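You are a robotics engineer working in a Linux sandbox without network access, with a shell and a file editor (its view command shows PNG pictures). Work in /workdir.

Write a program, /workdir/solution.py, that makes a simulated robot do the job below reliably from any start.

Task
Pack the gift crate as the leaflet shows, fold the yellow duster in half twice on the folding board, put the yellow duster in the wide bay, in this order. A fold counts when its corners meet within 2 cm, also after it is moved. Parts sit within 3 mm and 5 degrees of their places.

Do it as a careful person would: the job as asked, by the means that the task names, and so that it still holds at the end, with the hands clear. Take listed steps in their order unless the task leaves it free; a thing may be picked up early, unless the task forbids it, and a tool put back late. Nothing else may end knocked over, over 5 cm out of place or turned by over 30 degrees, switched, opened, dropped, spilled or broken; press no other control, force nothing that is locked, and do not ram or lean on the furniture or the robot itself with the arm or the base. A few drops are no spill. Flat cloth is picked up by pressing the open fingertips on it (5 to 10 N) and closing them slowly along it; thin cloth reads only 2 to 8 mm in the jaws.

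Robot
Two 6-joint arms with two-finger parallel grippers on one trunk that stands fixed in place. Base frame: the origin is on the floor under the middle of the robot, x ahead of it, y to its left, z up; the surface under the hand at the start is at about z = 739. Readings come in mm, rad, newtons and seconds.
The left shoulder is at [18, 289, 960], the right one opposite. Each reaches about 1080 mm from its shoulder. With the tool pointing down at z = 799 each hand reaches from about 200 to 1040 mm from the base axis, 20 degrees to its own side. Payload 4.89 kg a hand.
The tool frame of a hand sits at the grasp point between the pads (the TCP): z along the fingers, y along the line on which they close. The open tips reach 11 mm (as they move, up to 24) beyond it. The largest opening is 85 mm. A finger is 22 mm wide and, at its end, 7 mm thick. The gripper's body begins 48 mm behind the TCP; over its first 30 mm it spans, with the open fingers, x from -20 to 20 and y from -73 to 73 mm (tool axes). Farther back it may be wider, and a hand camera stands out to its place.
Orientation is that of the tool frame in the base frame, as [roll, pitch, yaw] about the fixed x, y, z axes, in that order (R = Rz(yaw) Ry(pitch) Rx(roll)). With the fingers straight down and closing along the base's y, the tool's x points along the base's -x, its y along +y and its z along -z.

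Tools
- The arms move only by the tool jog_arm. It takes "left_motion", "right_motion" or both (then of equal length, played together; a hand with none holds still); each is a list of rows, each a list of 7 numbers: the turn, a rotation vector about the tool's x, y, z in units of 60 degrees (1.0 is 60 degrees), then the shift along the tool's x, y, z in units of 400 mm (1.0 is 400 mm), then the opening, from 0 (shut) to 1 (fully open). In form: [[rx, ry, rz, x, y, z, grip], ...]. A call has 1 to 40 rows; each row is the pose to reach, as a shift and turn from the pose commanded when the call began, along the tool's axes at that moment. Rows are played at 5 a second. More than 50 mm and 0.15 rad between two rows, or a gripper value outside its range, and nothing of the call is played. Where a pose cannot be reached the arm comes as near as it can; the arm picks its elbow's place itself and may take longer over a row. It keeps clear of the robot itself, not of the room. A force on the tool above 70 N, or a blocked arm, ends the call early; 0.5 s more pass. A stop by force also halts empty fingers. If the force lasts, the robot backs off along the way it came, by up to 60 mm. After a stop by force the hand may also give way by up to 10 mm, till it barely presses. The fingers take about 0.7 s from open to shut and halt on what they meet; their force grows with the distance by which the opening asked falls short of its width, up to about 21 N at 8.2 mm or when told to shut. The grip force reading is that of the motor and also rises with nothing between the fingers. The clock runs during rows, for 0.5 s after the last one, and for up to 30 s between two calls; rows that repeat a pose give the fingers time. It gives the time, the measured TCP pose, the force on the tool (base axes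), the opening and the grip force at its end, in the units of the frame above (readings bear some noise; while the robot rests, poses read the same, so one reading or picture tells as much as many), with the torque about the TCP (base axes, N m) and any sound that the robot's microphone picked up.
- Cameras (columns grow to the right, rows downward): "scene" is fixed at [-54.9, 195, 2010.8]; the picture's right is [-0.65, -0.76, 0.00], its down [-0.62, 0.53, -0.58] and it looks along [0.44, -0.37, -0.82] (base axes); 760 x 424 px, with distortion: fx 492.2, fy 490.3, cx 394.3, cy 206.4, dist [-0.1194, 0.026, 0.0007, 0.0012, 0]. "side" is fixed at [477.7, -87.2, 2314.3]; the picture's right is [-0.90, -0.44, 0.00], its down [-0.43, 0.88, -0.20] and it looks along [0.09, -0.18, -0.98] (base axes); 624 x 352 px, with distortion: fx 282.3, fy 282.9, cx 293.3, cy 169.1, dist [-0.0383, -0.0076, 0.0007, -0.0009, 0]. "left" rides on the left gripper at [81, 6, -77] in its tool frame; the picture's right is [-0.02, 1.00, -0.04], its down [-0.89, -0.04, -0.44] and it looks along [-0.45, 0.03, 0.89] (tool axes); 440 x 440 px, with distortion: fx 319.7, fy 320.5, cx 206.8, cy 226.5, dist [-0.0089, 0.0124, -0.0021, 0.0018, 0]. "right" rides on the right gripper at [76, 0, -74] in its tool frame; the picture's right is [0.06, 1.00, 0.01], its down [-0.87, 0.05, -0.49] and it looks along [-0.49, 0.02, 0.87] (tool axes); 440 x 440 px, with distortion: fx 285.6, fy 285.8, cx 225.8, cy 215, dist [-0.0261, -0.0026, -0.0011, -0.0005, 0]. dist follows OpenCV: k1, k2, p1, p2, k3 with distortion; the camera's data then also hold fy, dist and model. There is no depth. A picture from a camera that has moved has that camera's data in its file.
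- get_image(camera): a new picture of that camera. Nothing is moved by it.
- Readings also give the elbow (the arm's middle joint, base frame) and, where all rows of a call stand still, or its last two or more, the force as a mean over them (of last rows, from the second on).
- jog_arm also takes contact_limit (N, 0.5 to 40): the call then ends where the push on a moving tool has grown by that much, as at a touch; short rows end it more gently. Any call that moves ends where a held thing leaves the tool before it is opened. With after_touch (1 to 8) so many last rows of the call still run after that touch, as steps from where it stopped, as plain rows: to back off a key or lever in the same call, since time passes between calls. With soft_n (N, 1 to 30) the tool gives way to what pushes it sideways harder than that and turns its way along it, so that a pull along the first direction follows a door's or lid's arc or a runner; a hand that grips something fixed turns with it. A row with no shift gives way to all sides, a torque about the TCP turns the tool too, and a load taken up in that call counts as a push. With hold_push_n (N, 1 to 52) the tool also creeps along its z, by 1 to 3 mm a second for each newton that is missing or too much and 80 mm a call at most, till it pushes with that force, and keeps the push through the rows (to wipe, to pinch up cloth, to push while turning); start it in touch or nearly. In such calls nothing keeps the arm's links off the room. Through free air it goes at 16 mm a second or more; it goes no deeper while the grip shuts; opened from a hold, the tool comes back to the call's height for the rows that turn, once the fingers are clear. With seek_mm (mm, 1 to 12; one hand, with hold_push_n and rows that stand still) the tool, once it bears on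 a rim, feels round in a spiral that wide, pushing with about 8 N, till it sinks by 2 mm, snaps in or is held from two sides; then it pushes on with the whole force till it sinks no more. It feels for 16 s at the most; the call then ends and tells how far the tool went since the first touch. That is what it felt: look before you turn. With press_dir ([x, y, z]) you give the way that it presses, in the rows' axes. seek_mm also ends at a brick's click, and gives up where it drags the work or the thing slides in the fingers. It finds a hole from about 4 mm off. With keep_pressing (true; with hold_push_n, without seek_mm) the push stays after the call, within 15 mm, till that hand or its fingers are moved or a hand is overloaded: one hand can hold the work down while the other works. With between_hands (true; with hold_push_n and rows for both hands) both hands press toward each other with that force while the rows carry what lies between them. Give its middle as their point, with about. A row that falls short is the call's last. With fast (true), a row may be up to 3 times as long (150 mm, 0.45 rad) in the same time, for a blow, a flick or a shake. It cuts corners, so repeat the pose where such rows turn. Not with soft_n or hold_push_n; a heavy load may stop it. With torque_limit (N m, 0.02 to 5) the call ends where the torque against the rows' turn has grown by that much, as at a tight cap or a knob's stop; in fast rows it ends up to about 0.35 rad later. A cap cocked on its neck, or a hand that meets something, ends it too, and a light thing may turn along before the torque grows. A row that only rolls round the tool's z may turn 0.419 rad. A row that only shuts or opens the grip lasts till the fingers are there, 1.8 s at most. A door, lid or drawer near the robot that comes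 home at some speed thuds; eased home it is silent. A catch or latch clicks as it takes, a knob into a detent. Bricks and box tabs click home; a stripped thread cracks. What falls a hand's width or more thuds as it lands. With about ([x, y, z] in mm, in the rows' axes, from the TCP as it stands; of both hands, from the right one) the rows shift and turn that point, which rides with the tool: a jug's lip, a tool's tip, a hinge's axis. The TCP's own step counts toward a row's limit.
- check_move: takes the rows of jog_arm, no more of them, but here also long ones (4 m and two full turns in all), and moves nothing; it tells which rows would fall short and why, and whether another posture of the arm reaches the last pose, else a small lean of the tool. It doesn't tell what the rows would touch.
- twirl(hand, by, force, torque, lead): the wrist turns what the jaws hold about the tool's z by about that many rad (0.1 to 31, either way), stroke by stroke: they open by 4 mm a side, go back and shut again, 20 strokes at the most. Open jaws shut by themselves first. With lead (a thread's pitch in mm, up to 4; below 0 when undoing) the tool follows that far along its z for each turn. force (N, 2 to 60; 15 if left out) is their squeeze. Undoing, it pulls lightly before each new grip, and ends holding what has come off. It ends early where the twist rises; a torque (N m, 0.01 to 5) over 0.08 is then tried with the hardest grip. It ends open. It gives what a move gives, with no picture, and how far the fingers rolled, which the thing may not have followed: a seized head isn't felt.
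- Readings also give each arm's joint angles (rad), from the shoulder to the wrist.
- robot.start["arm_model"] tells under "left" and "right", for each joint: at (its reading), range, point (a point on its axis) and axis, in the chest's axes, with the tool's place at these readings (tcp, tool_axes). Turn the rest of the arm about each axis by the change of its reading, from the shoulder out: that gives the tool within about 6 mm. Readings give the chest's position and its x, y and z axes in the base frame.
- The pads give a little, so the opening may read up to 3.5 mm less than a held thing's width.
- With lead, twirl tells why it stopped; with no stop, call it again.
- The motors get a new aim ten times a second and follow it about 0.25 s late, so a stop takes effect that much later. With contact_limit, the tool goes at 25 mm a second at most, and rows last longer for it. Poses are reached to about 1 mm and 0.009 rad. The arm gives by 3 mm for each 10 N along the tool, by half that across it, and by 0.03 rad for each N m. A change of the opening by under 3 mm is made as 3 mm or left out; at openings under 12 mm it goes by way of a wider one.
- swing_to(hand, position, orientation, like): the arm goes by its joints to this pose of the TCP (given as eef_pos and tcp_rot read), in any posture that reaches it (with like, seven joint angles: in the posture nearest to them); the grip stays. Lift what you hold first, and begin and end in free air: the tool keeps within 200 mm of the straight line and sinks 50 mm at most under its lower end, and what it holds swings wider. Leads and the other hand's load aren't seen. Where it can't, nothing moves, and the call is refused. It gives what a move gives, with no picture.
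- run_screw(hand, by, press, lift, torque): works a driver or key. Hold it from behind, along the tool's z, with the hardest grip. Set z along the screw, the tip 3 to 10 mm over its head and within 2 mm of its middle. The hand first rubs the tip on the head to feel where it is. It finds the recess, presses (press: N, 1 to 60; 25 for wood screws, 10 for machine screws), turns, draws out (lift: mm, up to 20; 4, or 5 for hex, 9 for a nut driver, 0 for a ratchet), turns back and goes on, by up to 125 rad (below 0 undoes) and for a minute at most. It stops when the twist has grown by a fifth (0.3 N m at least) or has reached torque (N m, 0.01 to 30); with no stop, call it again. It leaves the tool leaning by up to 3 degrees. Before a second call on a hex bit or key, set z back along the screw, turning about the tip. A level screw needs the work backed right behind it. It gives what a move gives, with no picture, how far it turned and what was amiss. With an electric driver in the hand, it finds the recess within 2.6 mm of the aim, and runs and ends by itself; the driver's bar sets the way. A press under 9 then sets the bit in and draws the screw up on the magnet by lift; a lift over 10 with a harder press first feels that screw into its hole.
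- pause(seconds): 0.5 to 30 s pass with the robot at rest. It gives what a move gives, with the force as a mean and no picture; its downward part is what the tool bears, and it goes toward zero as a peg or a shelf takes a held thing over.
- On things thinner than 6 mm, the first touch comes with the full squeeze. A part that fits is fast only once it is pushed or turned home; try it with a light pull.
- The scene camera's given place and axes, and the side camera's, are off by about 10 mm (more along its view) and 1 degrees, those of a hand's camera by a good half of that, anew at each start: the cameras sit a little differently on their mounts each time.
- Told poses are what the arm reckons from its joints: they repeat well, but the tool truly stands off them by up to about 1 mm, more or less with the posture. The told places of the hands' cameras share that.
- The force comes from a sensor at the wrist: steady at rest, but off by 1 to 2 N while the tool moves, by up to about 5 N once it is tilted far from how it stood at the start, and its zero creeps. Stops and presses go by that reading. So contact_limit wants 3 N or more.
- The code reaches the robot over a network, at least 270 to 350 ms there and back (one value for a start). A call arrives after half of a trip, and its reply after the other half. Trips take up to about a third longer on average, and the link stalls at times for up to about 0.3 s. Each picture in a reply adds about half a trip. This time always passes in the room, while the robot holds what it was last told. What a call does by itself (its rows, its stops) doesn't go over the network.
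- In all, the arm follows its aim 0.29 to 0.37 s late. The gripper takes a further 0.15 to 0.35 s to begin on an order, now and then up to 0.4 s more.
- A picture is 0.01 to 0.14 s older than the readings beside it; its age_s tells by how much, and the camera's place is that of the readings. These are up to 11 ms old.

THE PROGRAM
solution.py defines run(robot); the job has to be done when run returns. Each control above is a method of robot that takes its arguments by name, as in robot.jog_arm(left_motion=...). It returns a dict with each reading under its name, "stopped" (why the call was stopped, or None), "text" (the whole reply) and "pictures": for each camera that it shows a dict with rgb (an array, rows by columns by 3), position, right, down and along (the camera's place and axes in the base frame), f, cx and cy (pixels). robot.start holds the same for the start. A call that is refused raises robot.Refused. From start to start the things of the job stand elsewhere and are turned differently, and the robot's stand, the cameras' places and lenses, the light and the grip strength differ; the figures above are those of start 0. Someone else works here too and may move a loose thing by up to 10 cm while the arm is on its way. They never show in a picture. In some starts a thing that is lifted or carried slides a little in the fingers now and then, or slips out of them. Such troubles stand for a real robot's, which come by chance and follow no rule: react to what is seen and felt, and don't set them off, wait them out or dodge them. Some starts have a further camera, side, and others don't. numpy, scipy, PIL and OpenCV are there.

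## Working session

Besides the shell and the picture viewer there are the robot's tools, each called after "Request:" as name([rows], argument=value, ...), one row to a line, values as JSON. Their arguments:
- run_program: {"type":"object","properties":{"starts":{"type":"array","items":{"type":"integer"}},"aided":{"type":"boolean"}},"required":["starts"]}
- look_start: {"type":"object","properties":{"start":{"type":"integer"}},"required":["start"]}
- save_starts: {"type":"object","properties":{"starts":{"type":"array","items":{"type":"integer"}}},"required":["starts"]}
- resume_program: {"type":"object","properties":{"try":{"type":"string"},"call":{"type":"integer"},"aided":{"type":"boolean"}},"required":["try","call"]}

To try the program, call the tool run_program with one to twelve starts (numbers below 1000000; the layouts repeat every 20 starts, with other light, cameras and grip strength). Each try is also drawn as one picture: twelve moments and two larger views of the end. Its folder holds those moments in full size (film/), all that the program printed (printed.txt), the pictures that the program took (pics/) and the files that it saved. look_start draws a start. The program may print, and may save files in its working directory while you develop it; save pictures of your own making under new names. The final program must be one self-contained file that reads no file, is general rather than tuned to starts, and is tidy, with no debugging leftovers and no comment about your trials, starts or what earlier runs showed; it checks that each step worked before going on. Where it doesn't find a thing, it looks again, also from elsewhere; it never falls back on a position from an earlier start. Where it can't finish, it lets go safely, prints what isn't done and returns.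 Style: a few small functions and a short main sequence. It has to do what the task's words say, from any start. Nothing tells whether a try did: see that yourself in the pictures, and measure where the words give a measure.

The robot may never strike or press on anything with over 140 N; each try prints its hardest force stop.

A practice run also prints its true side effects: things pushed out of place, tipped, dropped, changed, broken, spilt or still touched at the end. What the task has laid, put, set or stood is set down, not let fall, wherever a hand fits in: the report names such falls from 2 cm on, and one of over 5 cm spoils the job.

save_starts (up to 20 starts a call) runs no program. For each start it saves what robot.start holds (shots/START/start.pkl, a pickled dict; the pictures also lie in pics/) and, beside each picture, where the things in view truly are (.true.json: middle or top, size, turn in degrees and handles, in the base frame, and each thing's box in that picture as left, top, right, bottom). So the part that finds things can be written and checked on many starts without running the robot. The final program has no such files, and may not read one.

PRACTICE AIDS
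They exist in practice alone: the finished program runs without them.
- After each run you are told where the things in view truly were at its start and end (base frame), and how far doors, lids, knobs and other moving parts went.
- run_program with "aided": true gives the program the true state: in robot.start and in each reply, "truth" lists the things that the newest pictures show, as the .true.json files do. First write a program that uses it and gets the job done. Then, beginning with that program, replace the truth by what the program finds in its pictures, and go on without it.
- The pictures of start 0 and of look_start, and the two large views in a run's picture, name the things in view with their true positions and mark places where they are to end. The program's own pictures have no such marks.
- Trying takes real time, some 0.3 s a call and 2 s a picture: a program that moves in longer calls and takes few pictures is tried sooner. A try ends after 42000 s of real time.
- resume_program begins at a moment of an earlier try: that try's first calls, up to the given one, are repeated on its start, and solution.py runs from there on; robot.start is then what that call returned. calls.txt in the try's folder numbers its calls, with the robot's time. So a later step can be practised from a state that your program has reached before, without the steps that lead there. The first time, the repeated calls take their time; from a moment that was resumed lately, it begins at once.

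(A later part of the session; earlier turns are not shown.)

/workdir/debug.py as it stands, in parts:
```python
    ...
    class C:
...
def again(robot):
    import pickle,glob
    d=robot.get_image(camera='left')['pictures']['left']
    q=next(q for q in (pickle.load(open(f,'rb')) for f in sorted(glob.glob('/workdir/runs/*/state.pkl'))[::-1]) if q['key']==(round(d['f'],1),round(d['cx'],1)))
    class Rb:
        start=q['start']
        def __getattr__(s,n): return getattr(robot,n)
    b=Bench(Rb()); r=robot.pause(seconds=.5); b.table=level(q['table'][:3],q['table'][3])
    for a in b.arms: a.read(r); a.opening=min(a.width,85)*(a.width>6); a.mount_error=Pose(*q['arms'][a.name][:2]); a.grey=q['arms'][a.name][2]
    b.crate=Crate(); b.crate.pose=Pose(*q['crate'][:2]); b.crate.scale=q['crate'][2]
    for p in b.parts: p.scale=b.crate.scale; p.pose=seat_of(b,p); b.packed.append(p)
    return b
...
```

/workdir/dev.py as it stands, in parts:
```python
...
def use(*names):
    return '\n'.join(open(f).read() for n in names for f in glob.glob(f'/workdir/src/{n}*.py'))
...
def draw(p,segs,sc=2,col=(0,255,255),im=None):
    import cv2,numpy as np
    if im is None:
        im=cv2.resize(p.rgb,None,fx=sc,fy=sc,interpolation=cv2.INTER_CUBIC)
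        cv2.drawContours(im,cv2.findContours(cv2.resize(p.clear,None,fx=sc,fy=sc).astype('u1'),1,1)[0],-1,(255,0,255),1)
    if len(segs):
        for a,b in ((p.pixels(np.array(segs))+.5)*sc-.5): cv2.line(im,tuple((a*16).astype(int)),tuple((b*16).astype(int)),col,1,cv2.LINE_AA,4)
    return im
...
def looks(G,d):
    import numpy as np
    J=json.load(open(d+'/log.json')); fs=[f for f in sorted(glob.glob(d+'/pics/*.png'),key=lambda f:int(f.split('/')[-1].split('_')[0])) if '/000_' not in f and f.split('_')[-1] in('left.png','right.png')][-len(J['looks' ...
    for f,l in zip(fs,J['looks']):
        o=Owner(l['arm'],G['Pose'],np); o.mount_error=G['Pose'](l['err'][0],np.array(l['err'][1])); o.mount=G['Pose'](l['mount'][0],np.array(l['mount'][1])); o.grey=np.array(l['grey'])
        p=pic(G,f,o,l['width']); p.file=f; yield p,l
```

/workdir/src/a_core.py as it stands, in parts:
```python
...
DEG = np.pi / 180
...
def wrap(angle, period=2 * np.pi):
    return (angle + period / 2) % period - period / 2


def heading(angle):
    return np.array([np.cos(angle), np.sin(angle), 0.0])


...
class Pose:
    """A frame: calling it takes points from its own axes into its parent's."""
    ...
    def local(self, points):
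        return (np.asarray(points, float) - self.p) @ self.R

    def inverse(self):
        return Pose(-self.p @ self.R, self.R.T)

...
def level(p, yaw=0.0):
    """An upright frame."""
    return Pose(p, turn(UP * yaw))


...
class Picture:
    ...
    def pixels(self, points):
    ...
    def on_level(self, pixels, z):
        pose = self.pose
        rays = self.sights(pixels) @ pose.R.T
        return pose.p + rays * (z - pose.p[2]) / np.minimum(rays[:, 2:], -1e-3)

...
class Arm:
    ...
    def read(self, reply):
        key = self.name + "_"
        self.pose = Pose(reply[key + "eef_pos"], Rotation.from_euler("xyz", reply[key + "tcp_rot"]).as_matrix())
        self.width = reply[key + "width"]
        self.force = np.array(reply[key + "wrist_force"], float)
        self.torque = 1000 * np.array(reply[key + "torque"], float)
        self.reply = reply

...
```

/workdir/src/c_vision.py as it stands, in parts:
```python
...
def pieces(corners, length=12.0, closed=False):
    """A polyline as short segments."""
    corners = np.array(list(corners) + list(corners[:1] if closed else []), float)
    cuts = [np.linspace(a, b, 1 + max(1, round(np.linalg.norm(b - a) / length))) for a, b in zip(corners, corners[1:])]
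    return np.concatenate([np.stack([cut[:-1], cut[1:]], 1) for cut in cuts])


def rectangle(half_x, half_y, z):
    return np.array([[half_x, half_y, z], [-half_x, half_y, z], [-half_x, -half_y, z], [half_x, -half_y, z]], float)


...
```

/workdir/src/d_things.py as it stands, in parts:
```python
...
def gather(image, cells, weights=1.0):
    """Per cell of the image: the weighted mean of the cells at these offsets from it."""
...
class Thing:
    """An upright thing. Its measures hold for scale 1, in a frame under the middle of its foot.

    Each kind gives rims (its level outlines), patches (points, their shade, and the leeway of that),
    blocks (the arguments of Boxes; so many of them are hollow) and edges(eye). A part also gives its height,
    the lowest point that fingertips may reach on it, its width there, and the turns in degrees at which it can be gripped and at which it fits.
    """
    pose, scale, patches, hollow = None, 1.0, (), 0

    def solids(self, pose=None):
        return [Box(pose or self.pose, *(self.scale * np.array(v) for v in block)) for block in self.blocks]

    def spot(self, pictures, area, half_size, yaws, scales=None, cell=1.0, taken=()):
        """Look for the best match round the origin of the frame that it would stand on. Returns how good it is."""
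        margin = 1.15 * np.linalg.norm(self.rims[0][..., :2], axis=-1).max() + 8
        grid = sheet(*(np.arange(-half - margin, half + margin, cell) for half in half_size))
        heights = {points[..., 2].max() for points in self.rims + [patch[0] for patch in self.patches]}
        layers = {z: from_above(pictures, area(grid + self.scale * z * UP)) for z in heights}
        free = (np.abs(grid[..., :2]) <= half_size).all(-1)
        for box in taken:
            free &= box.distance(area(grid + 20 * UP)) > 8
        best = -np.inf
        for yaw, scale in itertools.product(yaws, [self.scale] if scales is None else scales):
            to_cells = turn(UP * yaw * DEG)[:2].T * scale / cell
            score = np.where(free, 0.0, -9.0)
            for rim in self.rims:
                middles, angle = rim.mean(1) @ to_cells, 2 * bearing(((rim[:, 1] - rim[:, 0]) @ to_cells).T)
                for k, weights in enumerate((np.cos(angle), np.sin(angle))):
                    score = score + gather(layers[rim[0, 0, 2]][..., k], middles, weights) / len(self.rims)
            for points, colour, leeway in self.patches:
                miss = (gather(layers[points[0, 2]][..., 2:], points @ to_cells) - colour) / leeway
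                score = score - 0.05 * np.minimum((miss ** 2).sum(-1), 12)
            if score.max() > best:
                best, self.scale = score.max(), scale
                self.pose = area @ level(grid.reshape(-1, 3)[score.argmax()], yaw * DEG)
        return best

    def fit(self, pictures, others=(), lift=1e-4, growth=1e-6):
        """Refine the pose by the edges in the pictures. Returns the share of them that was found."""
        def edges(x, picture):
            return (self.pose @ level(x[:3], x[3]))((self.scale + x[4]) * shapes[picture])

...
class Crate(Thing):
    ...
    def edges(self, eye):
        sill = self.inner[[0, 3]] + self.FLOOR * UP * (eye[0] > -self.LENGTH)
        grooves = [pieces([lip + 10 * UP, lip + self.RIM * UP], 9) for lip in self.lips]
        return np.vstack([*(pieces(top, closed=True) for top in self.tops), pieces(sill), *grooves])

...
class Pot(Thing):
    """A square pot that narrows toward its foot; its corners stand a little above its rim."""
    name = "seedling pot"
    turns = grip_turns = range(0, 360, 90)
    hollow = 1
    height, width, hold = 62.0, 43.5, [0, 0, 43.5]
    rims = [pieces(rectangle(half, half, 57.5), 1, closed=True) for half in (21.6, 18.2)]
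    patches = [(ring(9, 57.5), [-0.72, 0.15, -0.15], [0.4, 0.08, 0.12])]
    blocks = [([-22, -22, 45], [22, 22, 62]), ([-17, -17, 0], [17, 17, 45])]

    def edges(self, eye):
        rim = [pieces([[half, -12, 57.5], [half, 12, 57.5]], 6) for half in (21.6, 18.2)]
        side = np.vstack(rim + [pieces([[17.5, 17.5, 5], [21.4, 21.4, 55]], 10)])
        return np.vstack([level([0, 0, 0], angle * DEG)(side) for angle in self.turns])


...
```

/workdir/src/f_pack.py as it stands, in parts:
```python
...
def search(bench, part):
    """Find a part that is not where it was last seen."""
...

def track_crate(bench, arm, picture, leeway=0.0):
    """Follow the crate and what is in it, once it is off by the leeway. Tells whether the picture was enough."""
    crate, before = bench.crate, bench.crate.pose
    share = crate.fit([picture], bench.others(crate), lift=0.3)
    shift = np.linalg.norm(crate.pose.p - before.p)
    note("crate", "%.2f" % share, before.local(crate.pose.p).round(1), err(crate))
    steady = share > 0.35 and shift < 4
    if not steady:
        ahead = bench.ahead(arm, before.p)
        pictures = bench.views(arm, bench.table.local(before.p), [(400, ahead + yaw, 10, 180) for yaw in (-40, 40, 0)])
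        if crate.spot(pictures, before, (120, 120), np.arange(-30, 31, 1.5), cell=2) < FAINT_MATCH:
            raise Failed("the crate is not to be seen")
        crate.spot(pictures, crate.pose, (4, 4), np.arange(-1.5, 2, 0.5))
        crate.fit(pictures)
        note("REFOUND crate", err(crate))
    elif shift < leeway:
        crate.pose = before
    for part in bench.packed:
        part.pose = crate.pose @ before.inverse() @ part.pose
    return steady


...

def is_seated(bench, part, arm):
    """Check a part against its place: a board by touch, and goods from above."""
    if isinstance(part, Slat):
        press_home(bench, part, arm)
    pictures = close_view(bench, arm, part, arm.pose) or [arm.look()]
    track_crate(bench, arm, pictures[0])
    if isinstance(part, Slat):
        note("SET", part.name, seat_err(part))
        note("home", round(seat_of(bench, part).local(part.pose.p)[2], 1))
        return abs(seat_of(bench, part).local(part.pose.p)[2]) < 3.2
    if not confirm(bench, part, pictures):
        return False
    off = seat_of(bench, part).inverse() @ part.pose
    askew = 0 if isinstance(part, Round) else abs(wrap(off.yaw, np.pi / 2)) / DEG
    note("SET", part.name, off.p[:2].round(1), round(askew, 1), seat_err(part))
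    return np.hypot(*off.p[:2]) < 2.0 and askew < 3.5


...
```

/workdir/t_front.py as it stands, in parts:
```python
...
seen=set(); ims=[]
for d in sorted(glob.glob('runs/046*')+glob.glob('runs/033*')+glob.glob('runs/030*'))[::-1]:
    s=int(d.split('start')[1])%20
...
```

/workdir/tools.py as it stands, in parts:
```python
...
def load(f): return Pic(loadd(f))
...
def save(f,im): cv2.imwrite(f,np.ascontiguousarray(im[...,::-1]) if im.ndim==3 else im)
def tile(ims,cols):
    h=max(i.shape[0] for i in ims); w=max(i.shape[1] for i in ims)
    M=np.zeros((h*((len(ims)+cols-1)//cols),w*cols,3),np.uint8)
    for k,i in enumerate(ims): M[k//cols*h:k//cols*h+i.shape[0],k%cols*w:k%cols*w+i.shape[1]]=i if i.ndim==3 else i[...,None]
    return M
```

```bash
cd /workdir && for s in 38 42 43 46 47 48 53; do echo "== $s"; sed -n '/PLAN name/,/PACKED/p' runs/046_start$s/notes.txt | grep -v -e confirm -e '>>' | cut -d' ' -f2- | cut -c1-60 | head -12 | tr '\n' ';'; echo; done
```

```text
== 38
PLAN name board left 0;grip None 5.3 (1.5 -0.3 -0.9 y0 t0);held 5.3 (1.0 -0.5 -0.5 y0 t1);crate 0.00 [ 0.   0.1 -0. ] (-1.6 0.3 -0.1 y-0 t0);REFOUND crate (-1.3 0.1 -0.1 y-0 t0);held 5.3 (1.5 -0.8 -0.5 y-0 t1);crate 0.00 [ 0.  -0.3  0. ] (-1.3 0.4 -0.1 y-0 t0);REFOUND crate (-1.2 0.0 -0.1 y-0 t0);held 5.3 (0.9 -0.4 -1.2 y-1 t0);crate 0.00 [-0. -1. -0.] (-1.2 1.0 -0.1 y-0 t0);REFOUND crate (-1.2 -0.1 -0.1 y-0 t0);held 5.3 (1.4 -0.6 -0.3 y-0 t0);
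== 42
PLAN name board left 0;grip None 4.8 (0.7 0.1 -0.2 y0 t0);held 4.8 (0.4 -0.7 -0.6 y-0 t0);crate 0.85 [ 0.2  0.1 -0. ] (-0.4 0.5 -0.1 y-0 t0);held 4.8 (1.0 0.0 -0.1 y-0 t0);crate 0.80 [ 0.3 -0.2  0. ] (-0.7 0.8 -0.1 y0 t0);down 39.4;down 23.4;BLOCKED (-0.2 -0.2 1.5 y0 t13);PLAN name board left 0;grip None 4.8 (-0.3 -0.2 0.8 y0 t0);held 4.8 (0.3 0.4 0.7 y-0 t0);
== 43
PLAN name board left 0;grip None 4.4 (0.7 -0.2 0.7 y0 t0);held 4.4 (0.9 -0.3 0.1 y-0 t0);crate 0.92 [ 0.8 -0.3  0.1] (-0.7 1.0 0.7 y-0 t0);held 4.4 (0.6 0.3 -0.1 y-0 t0);crate 0.01 [-0.  -0.1  0.1] (-0.7 1.2 0.6 y0 t0);REFOUND crate (0.4 1.0 0.7 y-0 t0);held 4.4 (0.9 -0.1 -1.0 y-0 t0);crate 0.92 [ 1.1 -0.   0. ] (-0.7 1.0 0.7 y-0 t0);held 4.4 (0.5 0.0 -1.5 y-0 t0);crate 0.00 [0. 0. 0.] (-0.7 1.0 0.6 y0 t0);REFOUND crate (0.3 1.0 0.7 y-0 t0);
== 46
PLAN name board right 0;grip None 5.1 (-0.9 -0.0 -2.3 y0 t0);held 5.1 (-1.0 -0.3 -1.5 y-1 t0);crate 0.97 [-0.9  0.1  0.3] (0.4 -1.1 -1.1 y-0 t0);held 5.1 (-1.1 0.4 -7.5 y-1 t0);crate 0.99 [-0.5  0.1  0.1] (0.9 -1.1 -1.2 y-0 t0);down 46.7;down 6.2;BLOCKED (-0.5 -0.1 -7.1 y-1 t0);!! right stopped in row 10 (right hand): the held thing left;PLAN name board right 0;spot name board -0.38;
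== 47

== 48
PLAN name board left 0;grip None 5.3 (0.5 0.1 -0.8 y-1 t0);held 5.3 (0.4 -0.0 -0.7 y0 t0);crate 0.41 [0.1 0.1 0.1] (-0.6 -0.4 -0.1 y-0 t0);held 5.3 (0.1 0.6 -1.2 y-0 t0);crate 0.00 [0.  0.1 0. ] (-0.6 -0.5 -0.1 y-0 t0);REFOUND crate (0.4 -0.4 -0.1 y-0 t0);held 5.3 (0.1 -0.1 -0.3 y-0 t0);crate 0.81 [ 0.1  0.4 -0.1] (0.2 -0.8 0.0 y-0 t0);held 5.3 (-0.3 0.7 -0.3 y-0 t0);crate 0.00 [-0.  -0.3 -0. ] (0.2 -0.6 0.0 y-0 t0);REFOUND crate (0.3 -0.4 0.0 y-0 t0);
== 53
PLAN name board left 0;grip None 4.8 (1.4 0.9 -1.3 y-0 t0);held 4.8 (1.1 0.5 -0.3 y-0 t0);crate 0.95 [0. 0. 0.] (-0.2 -0.9 0.2 y0 t0);held 4.8 (1.3 1.1 -0.9 y0 t0);crate 0.99 [-0.2 -0.2 -0. ] (0.0 -0.7 0.2 y0 t0);down 1.1;down 1.1 (1.6 0.8 -0.8 y0 t0);crate 0.99 [-0.3  0.5 -0.1] (0.4 -1.1 0.3 y0 t0);SET name board (2.4 1.0 0.5 y0 t0);home 1.7;PACKED;
```

```bash
cd /workdir && cat > t_by.py <<'E'
# python3 t_by.py SCALE COLS run:func:i,j ...
from dev import *
exec(use('a_','b_','c_'))
ims=[]
for a in sys.argv[3:]:
    pat,fn,idx=a.split(':')
    for d in sorted(glob.glob('runs/'+pat)):
        L=[(p,l) for p,l in looks(globals(),d) if not fn or fn in l['by']]
        for i in idx.split(','):
            p,l=min(L,key=lambda v:abs(v[1]['t']-float(i[1:]))) if i[0]=='t' else L[int(i)]
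            im=p.rgb.copy(); cv2.putText(im,f'{d.split("start")[1]} t{l["t"]:.0f} {l["arm"][0]}',(2,22),0,.8,(0,255,255),2); ims.append(im)
sc=float(sys.argv[1]); save('v/a.png',cv2.resize(tile(ims,int(sys.argv[2])),None,fx=sc,fy=sc,interpolation=cv2.INTER_AREA))
E
python3 t_by.py 0.6 4 046_start38:bring_over:-1 046_start37:bring_over:-2,-1 046_start53:bring_over:-1
```

```text
(no output)
```

View /workdir/v/a.png

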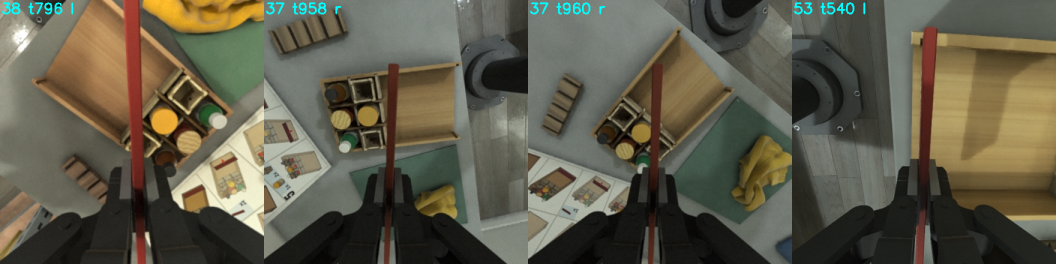

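```bash
cd /workdir && cat > t_pot.py <<'E'
from dev import *
exec(use('a_','b_','c_','d_'))
rng=np.random.default_rng(0); ims=[]; res={}
for d in sorted(glob.glob('runs/046*')):
    q=pickle.load(open(d+'/state.pkl','rb')); s=q['crate'][2]; C=Pose(*q['crate'][:2]); seen=[]
    for p,l in looks(globals(),d):
        if 'is_seated' not in l['by'] or 'track_crate' in l['by']: continue
        T=[t for t in l['truth'] if 'centre' in t and any(k in t['name'] for k in('pot','bottle','jar','spool','divider','name'))]
        aim=p.on_level([p.centre+[0,-.18*p.focal[1]]],C.p[2]+66*s)[0]; t=min(T,key=lambda t:np.linalg.norm((t['centre']-aim)[:2]))
        if 'pot' not in t['name']: continue
        F=level([*t['centre'][:2],C.p[2]+5.5*s],C.yaw+wrap(t['yaw']*DEG-C.yaw,np.pi/2)); pot=Pot(); pot.scale=s
        for mode in MODES if 'MODES' in globals() else ('fit','spot4','spot10'):
          for off in(1,4):
            pot.pose=F@level(off*heading(rng.uniform(0,7)),rng.normal()*.02)
            if mode!='fit': n=int(mode[4:]); pot.spot([p],pot.pose,(n,n),range(-6,7))
            sh=pot.fit([p]); e=F.inverse()@pot.pose; res.setdefault((mode,off),[]).append((np.hypot(*e.p[:2]),abs(e.yaw)/DEG,sh))
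        c=(p.pixels(F([0,0,57*s]))*2).astype(int); ims.append(draw(p,F(s*pot.edges(None)[[0,4,13,17,26,30,39,43]]))[c[1]-110:c[1]+110,c[0]-110:c[0]+110])
for k,v in res.items(): v=np.array(v); print(k,len(v),np.percentile(v[:,0],[50,80,90,100]).round(1),np.percentile(v[:,1],[50,100]).round(1),v[:,2].min().round(2))
save('v/a.png',tile(ims[::3][:7],7))
E
python3 t_pot.py
```

```text
('fit', 1) 25 [0.6 0.8 0.9 1.1] [0.6 2.5] 0.74
('fit', 4) 25 [3.9 4.2 4.5 5. ] [1. 2.] 0.54
('spot4', 1) 25 [0.7 1.1 4.2 4.9] [0.7 2.5] 0.39
('spot4', 4) 25 [0.7 3.8 4.7 6.8] [0.6 3.2] 0.63
('spot10', 1) 25 [1.1 5.5 7.1 8. ] [0.6 2.8] 0.5
('spot10', 4) 25 [0.8 4.9 5.6 7.9] [0.7 3.4] 0.5
```

View /workdir/v/a.png

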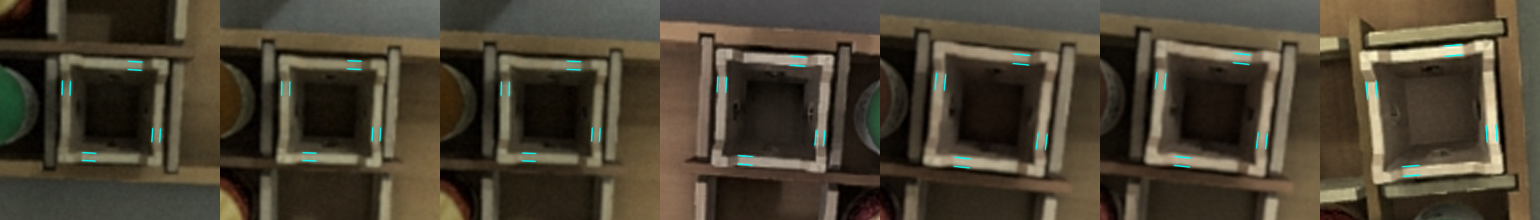

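```bash
cd /workdir && python3 - <<'E'
s=open('src/d_things.py').read()
s=s.replace("pose, scale, patches, hollow = None, 1.0, (), 0","pose, scale, patches, bands, hollow = None, 1.0, (), (), 0")
s=s.replace('''            if score.max() > best:''','''            for points, weight in self.bands:
                score = score + weight * gather(layers[points[0, 2]][..., 2], points @ to_cells)
            if score.max() > best:''')
s=s.replace('''    blocks = [([-22, -22, 45]''','''    bands = [(pieces(rectangle(half, half, 57.5), 1, closed=True)[:, 0], weight)
             for half, weight in ((16.5, -0.35), (19.9, 0.5), (23.3, -0.15))]
    blocks = [([-22, -22, 45]''')
open('src/d_things.py','w').write(s)
E
python3 t_pot.py; cat t_stock.py; cat psum.py | head -30
```

```text
('fit', 1) 25 [0.6 0.8 0.9 1.1] [0.6 2.5] 0.74
('fit', 4) 25 [3.9 4.2 4.5 5. ] [1. 2.] 0.54
('spot4', 1) 25 [0.6 0.8 0.9 1.1] [0.7 2.5] 0.75
('spot4', 4) 25 [0.6 0.8 0.9 1.1] [0.6 2.2] 0.74
('spot10', 1) 25 [0.6 0.8 0.9 1.1] [0.4 2.3] 0.74
('spot10', 4) 25 [0.6 0.8 0.9 1.1] [0.6 2.5] 0.74
from dev import *
exec(use('a_','b_','c_','d_','e_','f_','g_','h_'))
def note(*a): print(*a,end='; ')
def stock(d):
    L=list(looks(globals(),d)); last={l['arm']:l for p,l in L}; s=int(d.split('start')[1])
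    class Rb: start=pickle.load(open(f'shots/{s%20}/start.pkl','rb'))
    b=Bench(Rb); L=[(p,l) for p,l in L if 'take_stock' in l['by'] or 'circle_crate' in l['by'] or 'view_goods' in l['by']]
    for p,l in L: p.owner=b.left if l['arm']=='left' else b.right; p.by=l['by']
    P=[p for p,l in L]; calibrate(b.arms,P); t=L[-1][1]['table']; b.table=fit_board(P[:8],level(t[:3],t[3]))
    for a in b.arms: a.grey=table_grey([p for p in P if p.owner is a and 'circle_crate' in p.by],b.table)
    b.crate=find_crate(b,[p for p in P if 'circle_crate' in p.by]); goods=[p for p in P if 'view_goods' in p.by]; rack=[p for p in P if not {'view_goods','circle_crate','find_table'}&set(p.by)]
    for part in b.parts: part.scale=b.crate.scale; spot_part(b,part,rack if isinstance(part,Slat) else goods)
    return b,P,rack,L
if __name__=='__main__':
    b,P,rack,L=stock(sys.argv[1])
    for o in list(b.parts)[:4]: print(o.name,o.pose.p,o.pose.yaw/DEG,o.slots and [round(float(o.slot_contrast([p],b.others(o))),3) for p in rack])
    print([(p.owner.name[0],b.table.local(p.pose.p).round()) for p in rack])
# compact summary of packing runs: per part  ARMpitch|max in-hand error|down|true seat error ; plus all unusual lines
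import sys,re,glob,numpy as np
num=lambda s:[float(x) for x in re.findall(r'-?\d+\.?\d*',s[s.rindex('('):])] if '(' in s else [0]*5
for d in sorted(glob.glob(f'runs/{sys.argv[1]}*')):
    out=[]; odd=[]; cs=[]; ps=[]; name=''
    for l in open(d+'/notes.txt'):
        w=l.split()
        if len(w)<2 or not w[0].isdigit(): odd.append(l.strip()[:110]); continue
        k=w[1]
        if k=='PACKED': out.append('t='+w[0]); break
        if k=='PLAN': name=w[2]; out.append(' '+w[2][:2]+w[-2][0].upper())
        elif k=='down' and len(w)==3:
            if float(w[2])>4: out.append('~%d,'%float(w[2]))
        elif k in('grip','held','down'):
            e=num(l)
            if k=='down' and (np.linalg.norm(e[:3])>4 or e[4]>2 or abs(float(w[2]))>3) or (k=='grip' and w[2]!='None'): odd.append(name+': '+l.strip()[:110])
        elif k=='SET': e=num(l); out.append('%.1f'%np.linalg.norm(e[:2])+('/z%d'%e[2] if abs(e[2])>3 else '')+('/y%d'%e[3] if abs(e[3])>2 else '')+('/t%d'%e[4] if e[4]>1 else ''))
        elif k=='home': out.append('h%s'%w[2])
        elif k=='crate': cs.append(float(w[2]))
        elif k=='confirm':
            ps.append(float(w[2]))
            if float(w[2])<.33 or np.linalg.norm(num(l)[:2])>2.3: odd.append(name+': '+l.strip())
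        elif k=='spot':
            ps.append(float(w[-1]))
            if out: odd.append(l.strip())
        elif k not in('slots','SWAY'): odd.append(l.strip()[:330 if k=="CRASH" else 120])
    print(d[5:],''.join(out),'| min crate %.2f part %.2f'%(min(cs+[1]),min(ps+[1])))
    for o in odd[:int(sys.argv[2]) if len(sys.argv)>2 else 14]: print('     ',o)
```

```bash
cd /workdir && cat > t_slip.py <<'E'
import glob,re
for d in sorted(glob.glob('runs/*/notes.txt')):
    L=open(d).read().split('\n'); n=sum(' grip None' in l for l in L)
    if not n: continue
    ev=[]; name=''
    for i,l in enumerate(L):
        if 'PLAN' in l: name=' '.join(l.split()[2:4])[:9]; t0=None; last=0
        if ' grip None' in l: t0=int(l.split()[0])
        if 'held thing left' in l and 'slide' not in l and t0: ev.append(f'OUT {name} +{int(l.split()[0])-t0}s t{l.split()[0]} {l.split()[-1]}')
        m=re.search(r'held \S+ \((\S+) (\S+) (\S+) y\S+ t(\d+)',l)
        if m and abs(float(m[3])-last)>3 and float(m[3])>-40: ev.append(f'sl {name} {m[3]} t{m[4]}'); last=float(m[3])
    print(d[5:-10],n,ev)
E
python3 t_slip.py
```

```text
029_start13 2 []
029_start15 2 []
029_start16 2 []
029_start17 2 []
029_start18 5 ['sl long divi -3.8 t0']
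029_start19 11 []
030_start20 14 []
030_start21 15 ['OUT long divi +2s t126 pick_up', 'OUT long divi +4s t207 travel', 'sl seedling  4.0 t1', 'sl name boar 21.8 t15', 'sl name boar 17.9 t15']
030_start22 12 ['sl short div -4.2 t4']
030_start23 11 ['sl long divi -18.8 t1']
030_start24 12 ['sl short div -5.1 t5']
030_start25 16 ['sl long divi -3.8 t1', 'sl name boar 23.0 t16']
030_start26 2 ['OUT long divi +3s t168 travel']
030_start31 5 []
032_start26 5 ['sl long divi -3.2 t0', 'sl long divi 34.2 t4', 'sl long divi 21.8 t16', 'sl long divi 20.7 t15']
033_start21 11 ['sl long divi -11.2 t0']
033_start23 3 ['OUT long divi +6s t237 travel']
033_start26 12 []
033_start27 14 []
033_start28 10 ['OUT wax jar +4s t518 travel']
033_start29 14 []
033_start30 13 ['OUT wax jar +3s t580 travel']
033_start32 11 []
046_start37 17 ['sl seedling  6.8 t2', 'sl seedling  6.0 t2']
046_start38 12 []
046_start42 12 []
046_start43 20 ['OUT short div +4s t290 travel', 'OUT seedling  +2s t502 pick_up', 'sl seedling  6.4 t3', 'sl name boar -5.3 t0']
046_start46 11 ['sl short div -5.3 t5', 'sl name boar -7.5 t0', 'OUT name boar +38s t583 travel']
046_start47 22 ['sl long divi -5.5 t1', 'OUT long divi +5s t186 travel', 'OUT feed bott +4s t808 travel', 'OUT seedling  +4s t915 travel']
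046_start48 11 []
046_start53 11 []
```

```bash
cd /workdir
cat > t_fall.py <<'E'
from dev import *
exec(use('a_','b_','c_'))
ims=[]
for d,t0,nm in[('030_start21',126,'long'),('030_start21',207,'long'),('030_start26',168,'long'),('033_start23',237,'long'),('033_start28',518,'wax'),('033_start30',580,'wax'),('046_start43',290,'short d'),('046_start43',502,'seed'),('046_start46',583,'name'),('046_start47',186,'long'),('046_start47',808,'feed'),('046_start47',915,'seed')]:
    L=[(p,l) for p,l in looks(globals(),'runs/'+d)]; before=[x for x in L if x[1]['t']<t0-1][-1]; after=[x for x in L if t0-1<=x[1]['t']<t0+25]
    tb=level(L[-1][1]['table'][:3],L[-1][1]['table'][3]); old=np.array([t['centre'] for p,l in L if l['t']<t0-1 for t in l['truth'] if nm in t['name']]); best=None
    for p,l in after:
        for t in l['truth']:
            if nm in t['name']:
                k=min(np.linalg.norm(old-t['centre'],axis=1).min(),8)*1000-np.linalg.norm(p.pixels(t['centre'])-[220,170])*4
                if not best or k>best[0]: best=k,p,t
    _,p,t=best; print(d,t0,tb.local(t['centre']).round(),{k:v for k,v in t.items() if k in('name','tilt','yaw','size')})
    im=p.rgb.copy(); cv2.circle(im,tuple(p.pixels(t['centre']).astype(int)),5,(0,255,255),2); ims.append(im[:340])
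print(t)
save('v/a.png',cv2.resize(tile(ims,4),None,fx=.8,fy=.8,interpolation=cv2.INTER_AREA))
E
python3 t_fall.py
```

```text
030_start21 126 [  32. -509.   26.] {'name': 'long pale divider', 'size': [173.0, 5.0, 41.0], 'yaw': 84.0, 'tilt': 0}
030_start21 207 [ 174. -510.   26.] {'name': 'long pale divider', 'size': [173.0, 5.0, 41.0], 'yaw': -96.0, 'tilt': 0}
030_start26 168 [ 206. -503.   12.] {'name': 'long pale divider', 'size': [181.0, 5.0, 43.0], 'yaw': -91.0, 'tilt': 118}
033_start23 237 [  36. -265.   31.] {'name': 'long pale divider', 'size': [157.0, 5.0, 37.0], 'yaw': -96.0, 'tilt': 90}
033_start28 518 [-102. -392.   25.] {'name': 'wax jar', 'size': [48.0, 48.0, 67.0], 'yaw': -80.0, 'tilt': 89}
033_start30 580 [ -50. -473.   34.] {'name': 'wax jar', 'size': [47.0, 47.0, 66.0], 'yaw': 78.0, 'tilt': 0}
046_start43 290 [  71. -531.   20.] {'name': 'short dark divider', 'size': [117.0, 5.0, 37.0], 'yaw': -85.0, 'tilt': 10}
046_start43 502 [-154. -547.   26.] {'name': 'seedling pot', 'size': [42.0, 42.0, 59.0], 'yaw': 120.0, 'tilt': 0}
046_start46 583 [-140. -307.   26.] {'name': 'name board', 'size': [181.0, 5.0, 43.0], 'yaw': -123.0, 'tilt': 0}
046_start47 186 [ -38. -261.   25.] {'name': 'long pale divider', 'size': [170.0, 5.0, 40.0], 'yaw': 35.0, 'tilt': 0}
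046_start47 808 [  64. -433.   19.] {'name': 'feed bottle', 'size': [38.0, 38.0, 90.0], 'yaw': 156.0, 'tilt': 90}
046_start47 915 [ -86. -411.   20.] {'name': 'seedling pot', 'size': [46.0, 46.0, 64.0], 'yaw': 149.0, 'tilt': 86}
{'name': 'seedling pot', 'centre': [534.0, -237.0, 762.0], 'size': [46.0, 46.0, 64.0], 'yaw': 149.0, 'tilt': 86, 'foot_top_z': [737.0, 787.0]}
```

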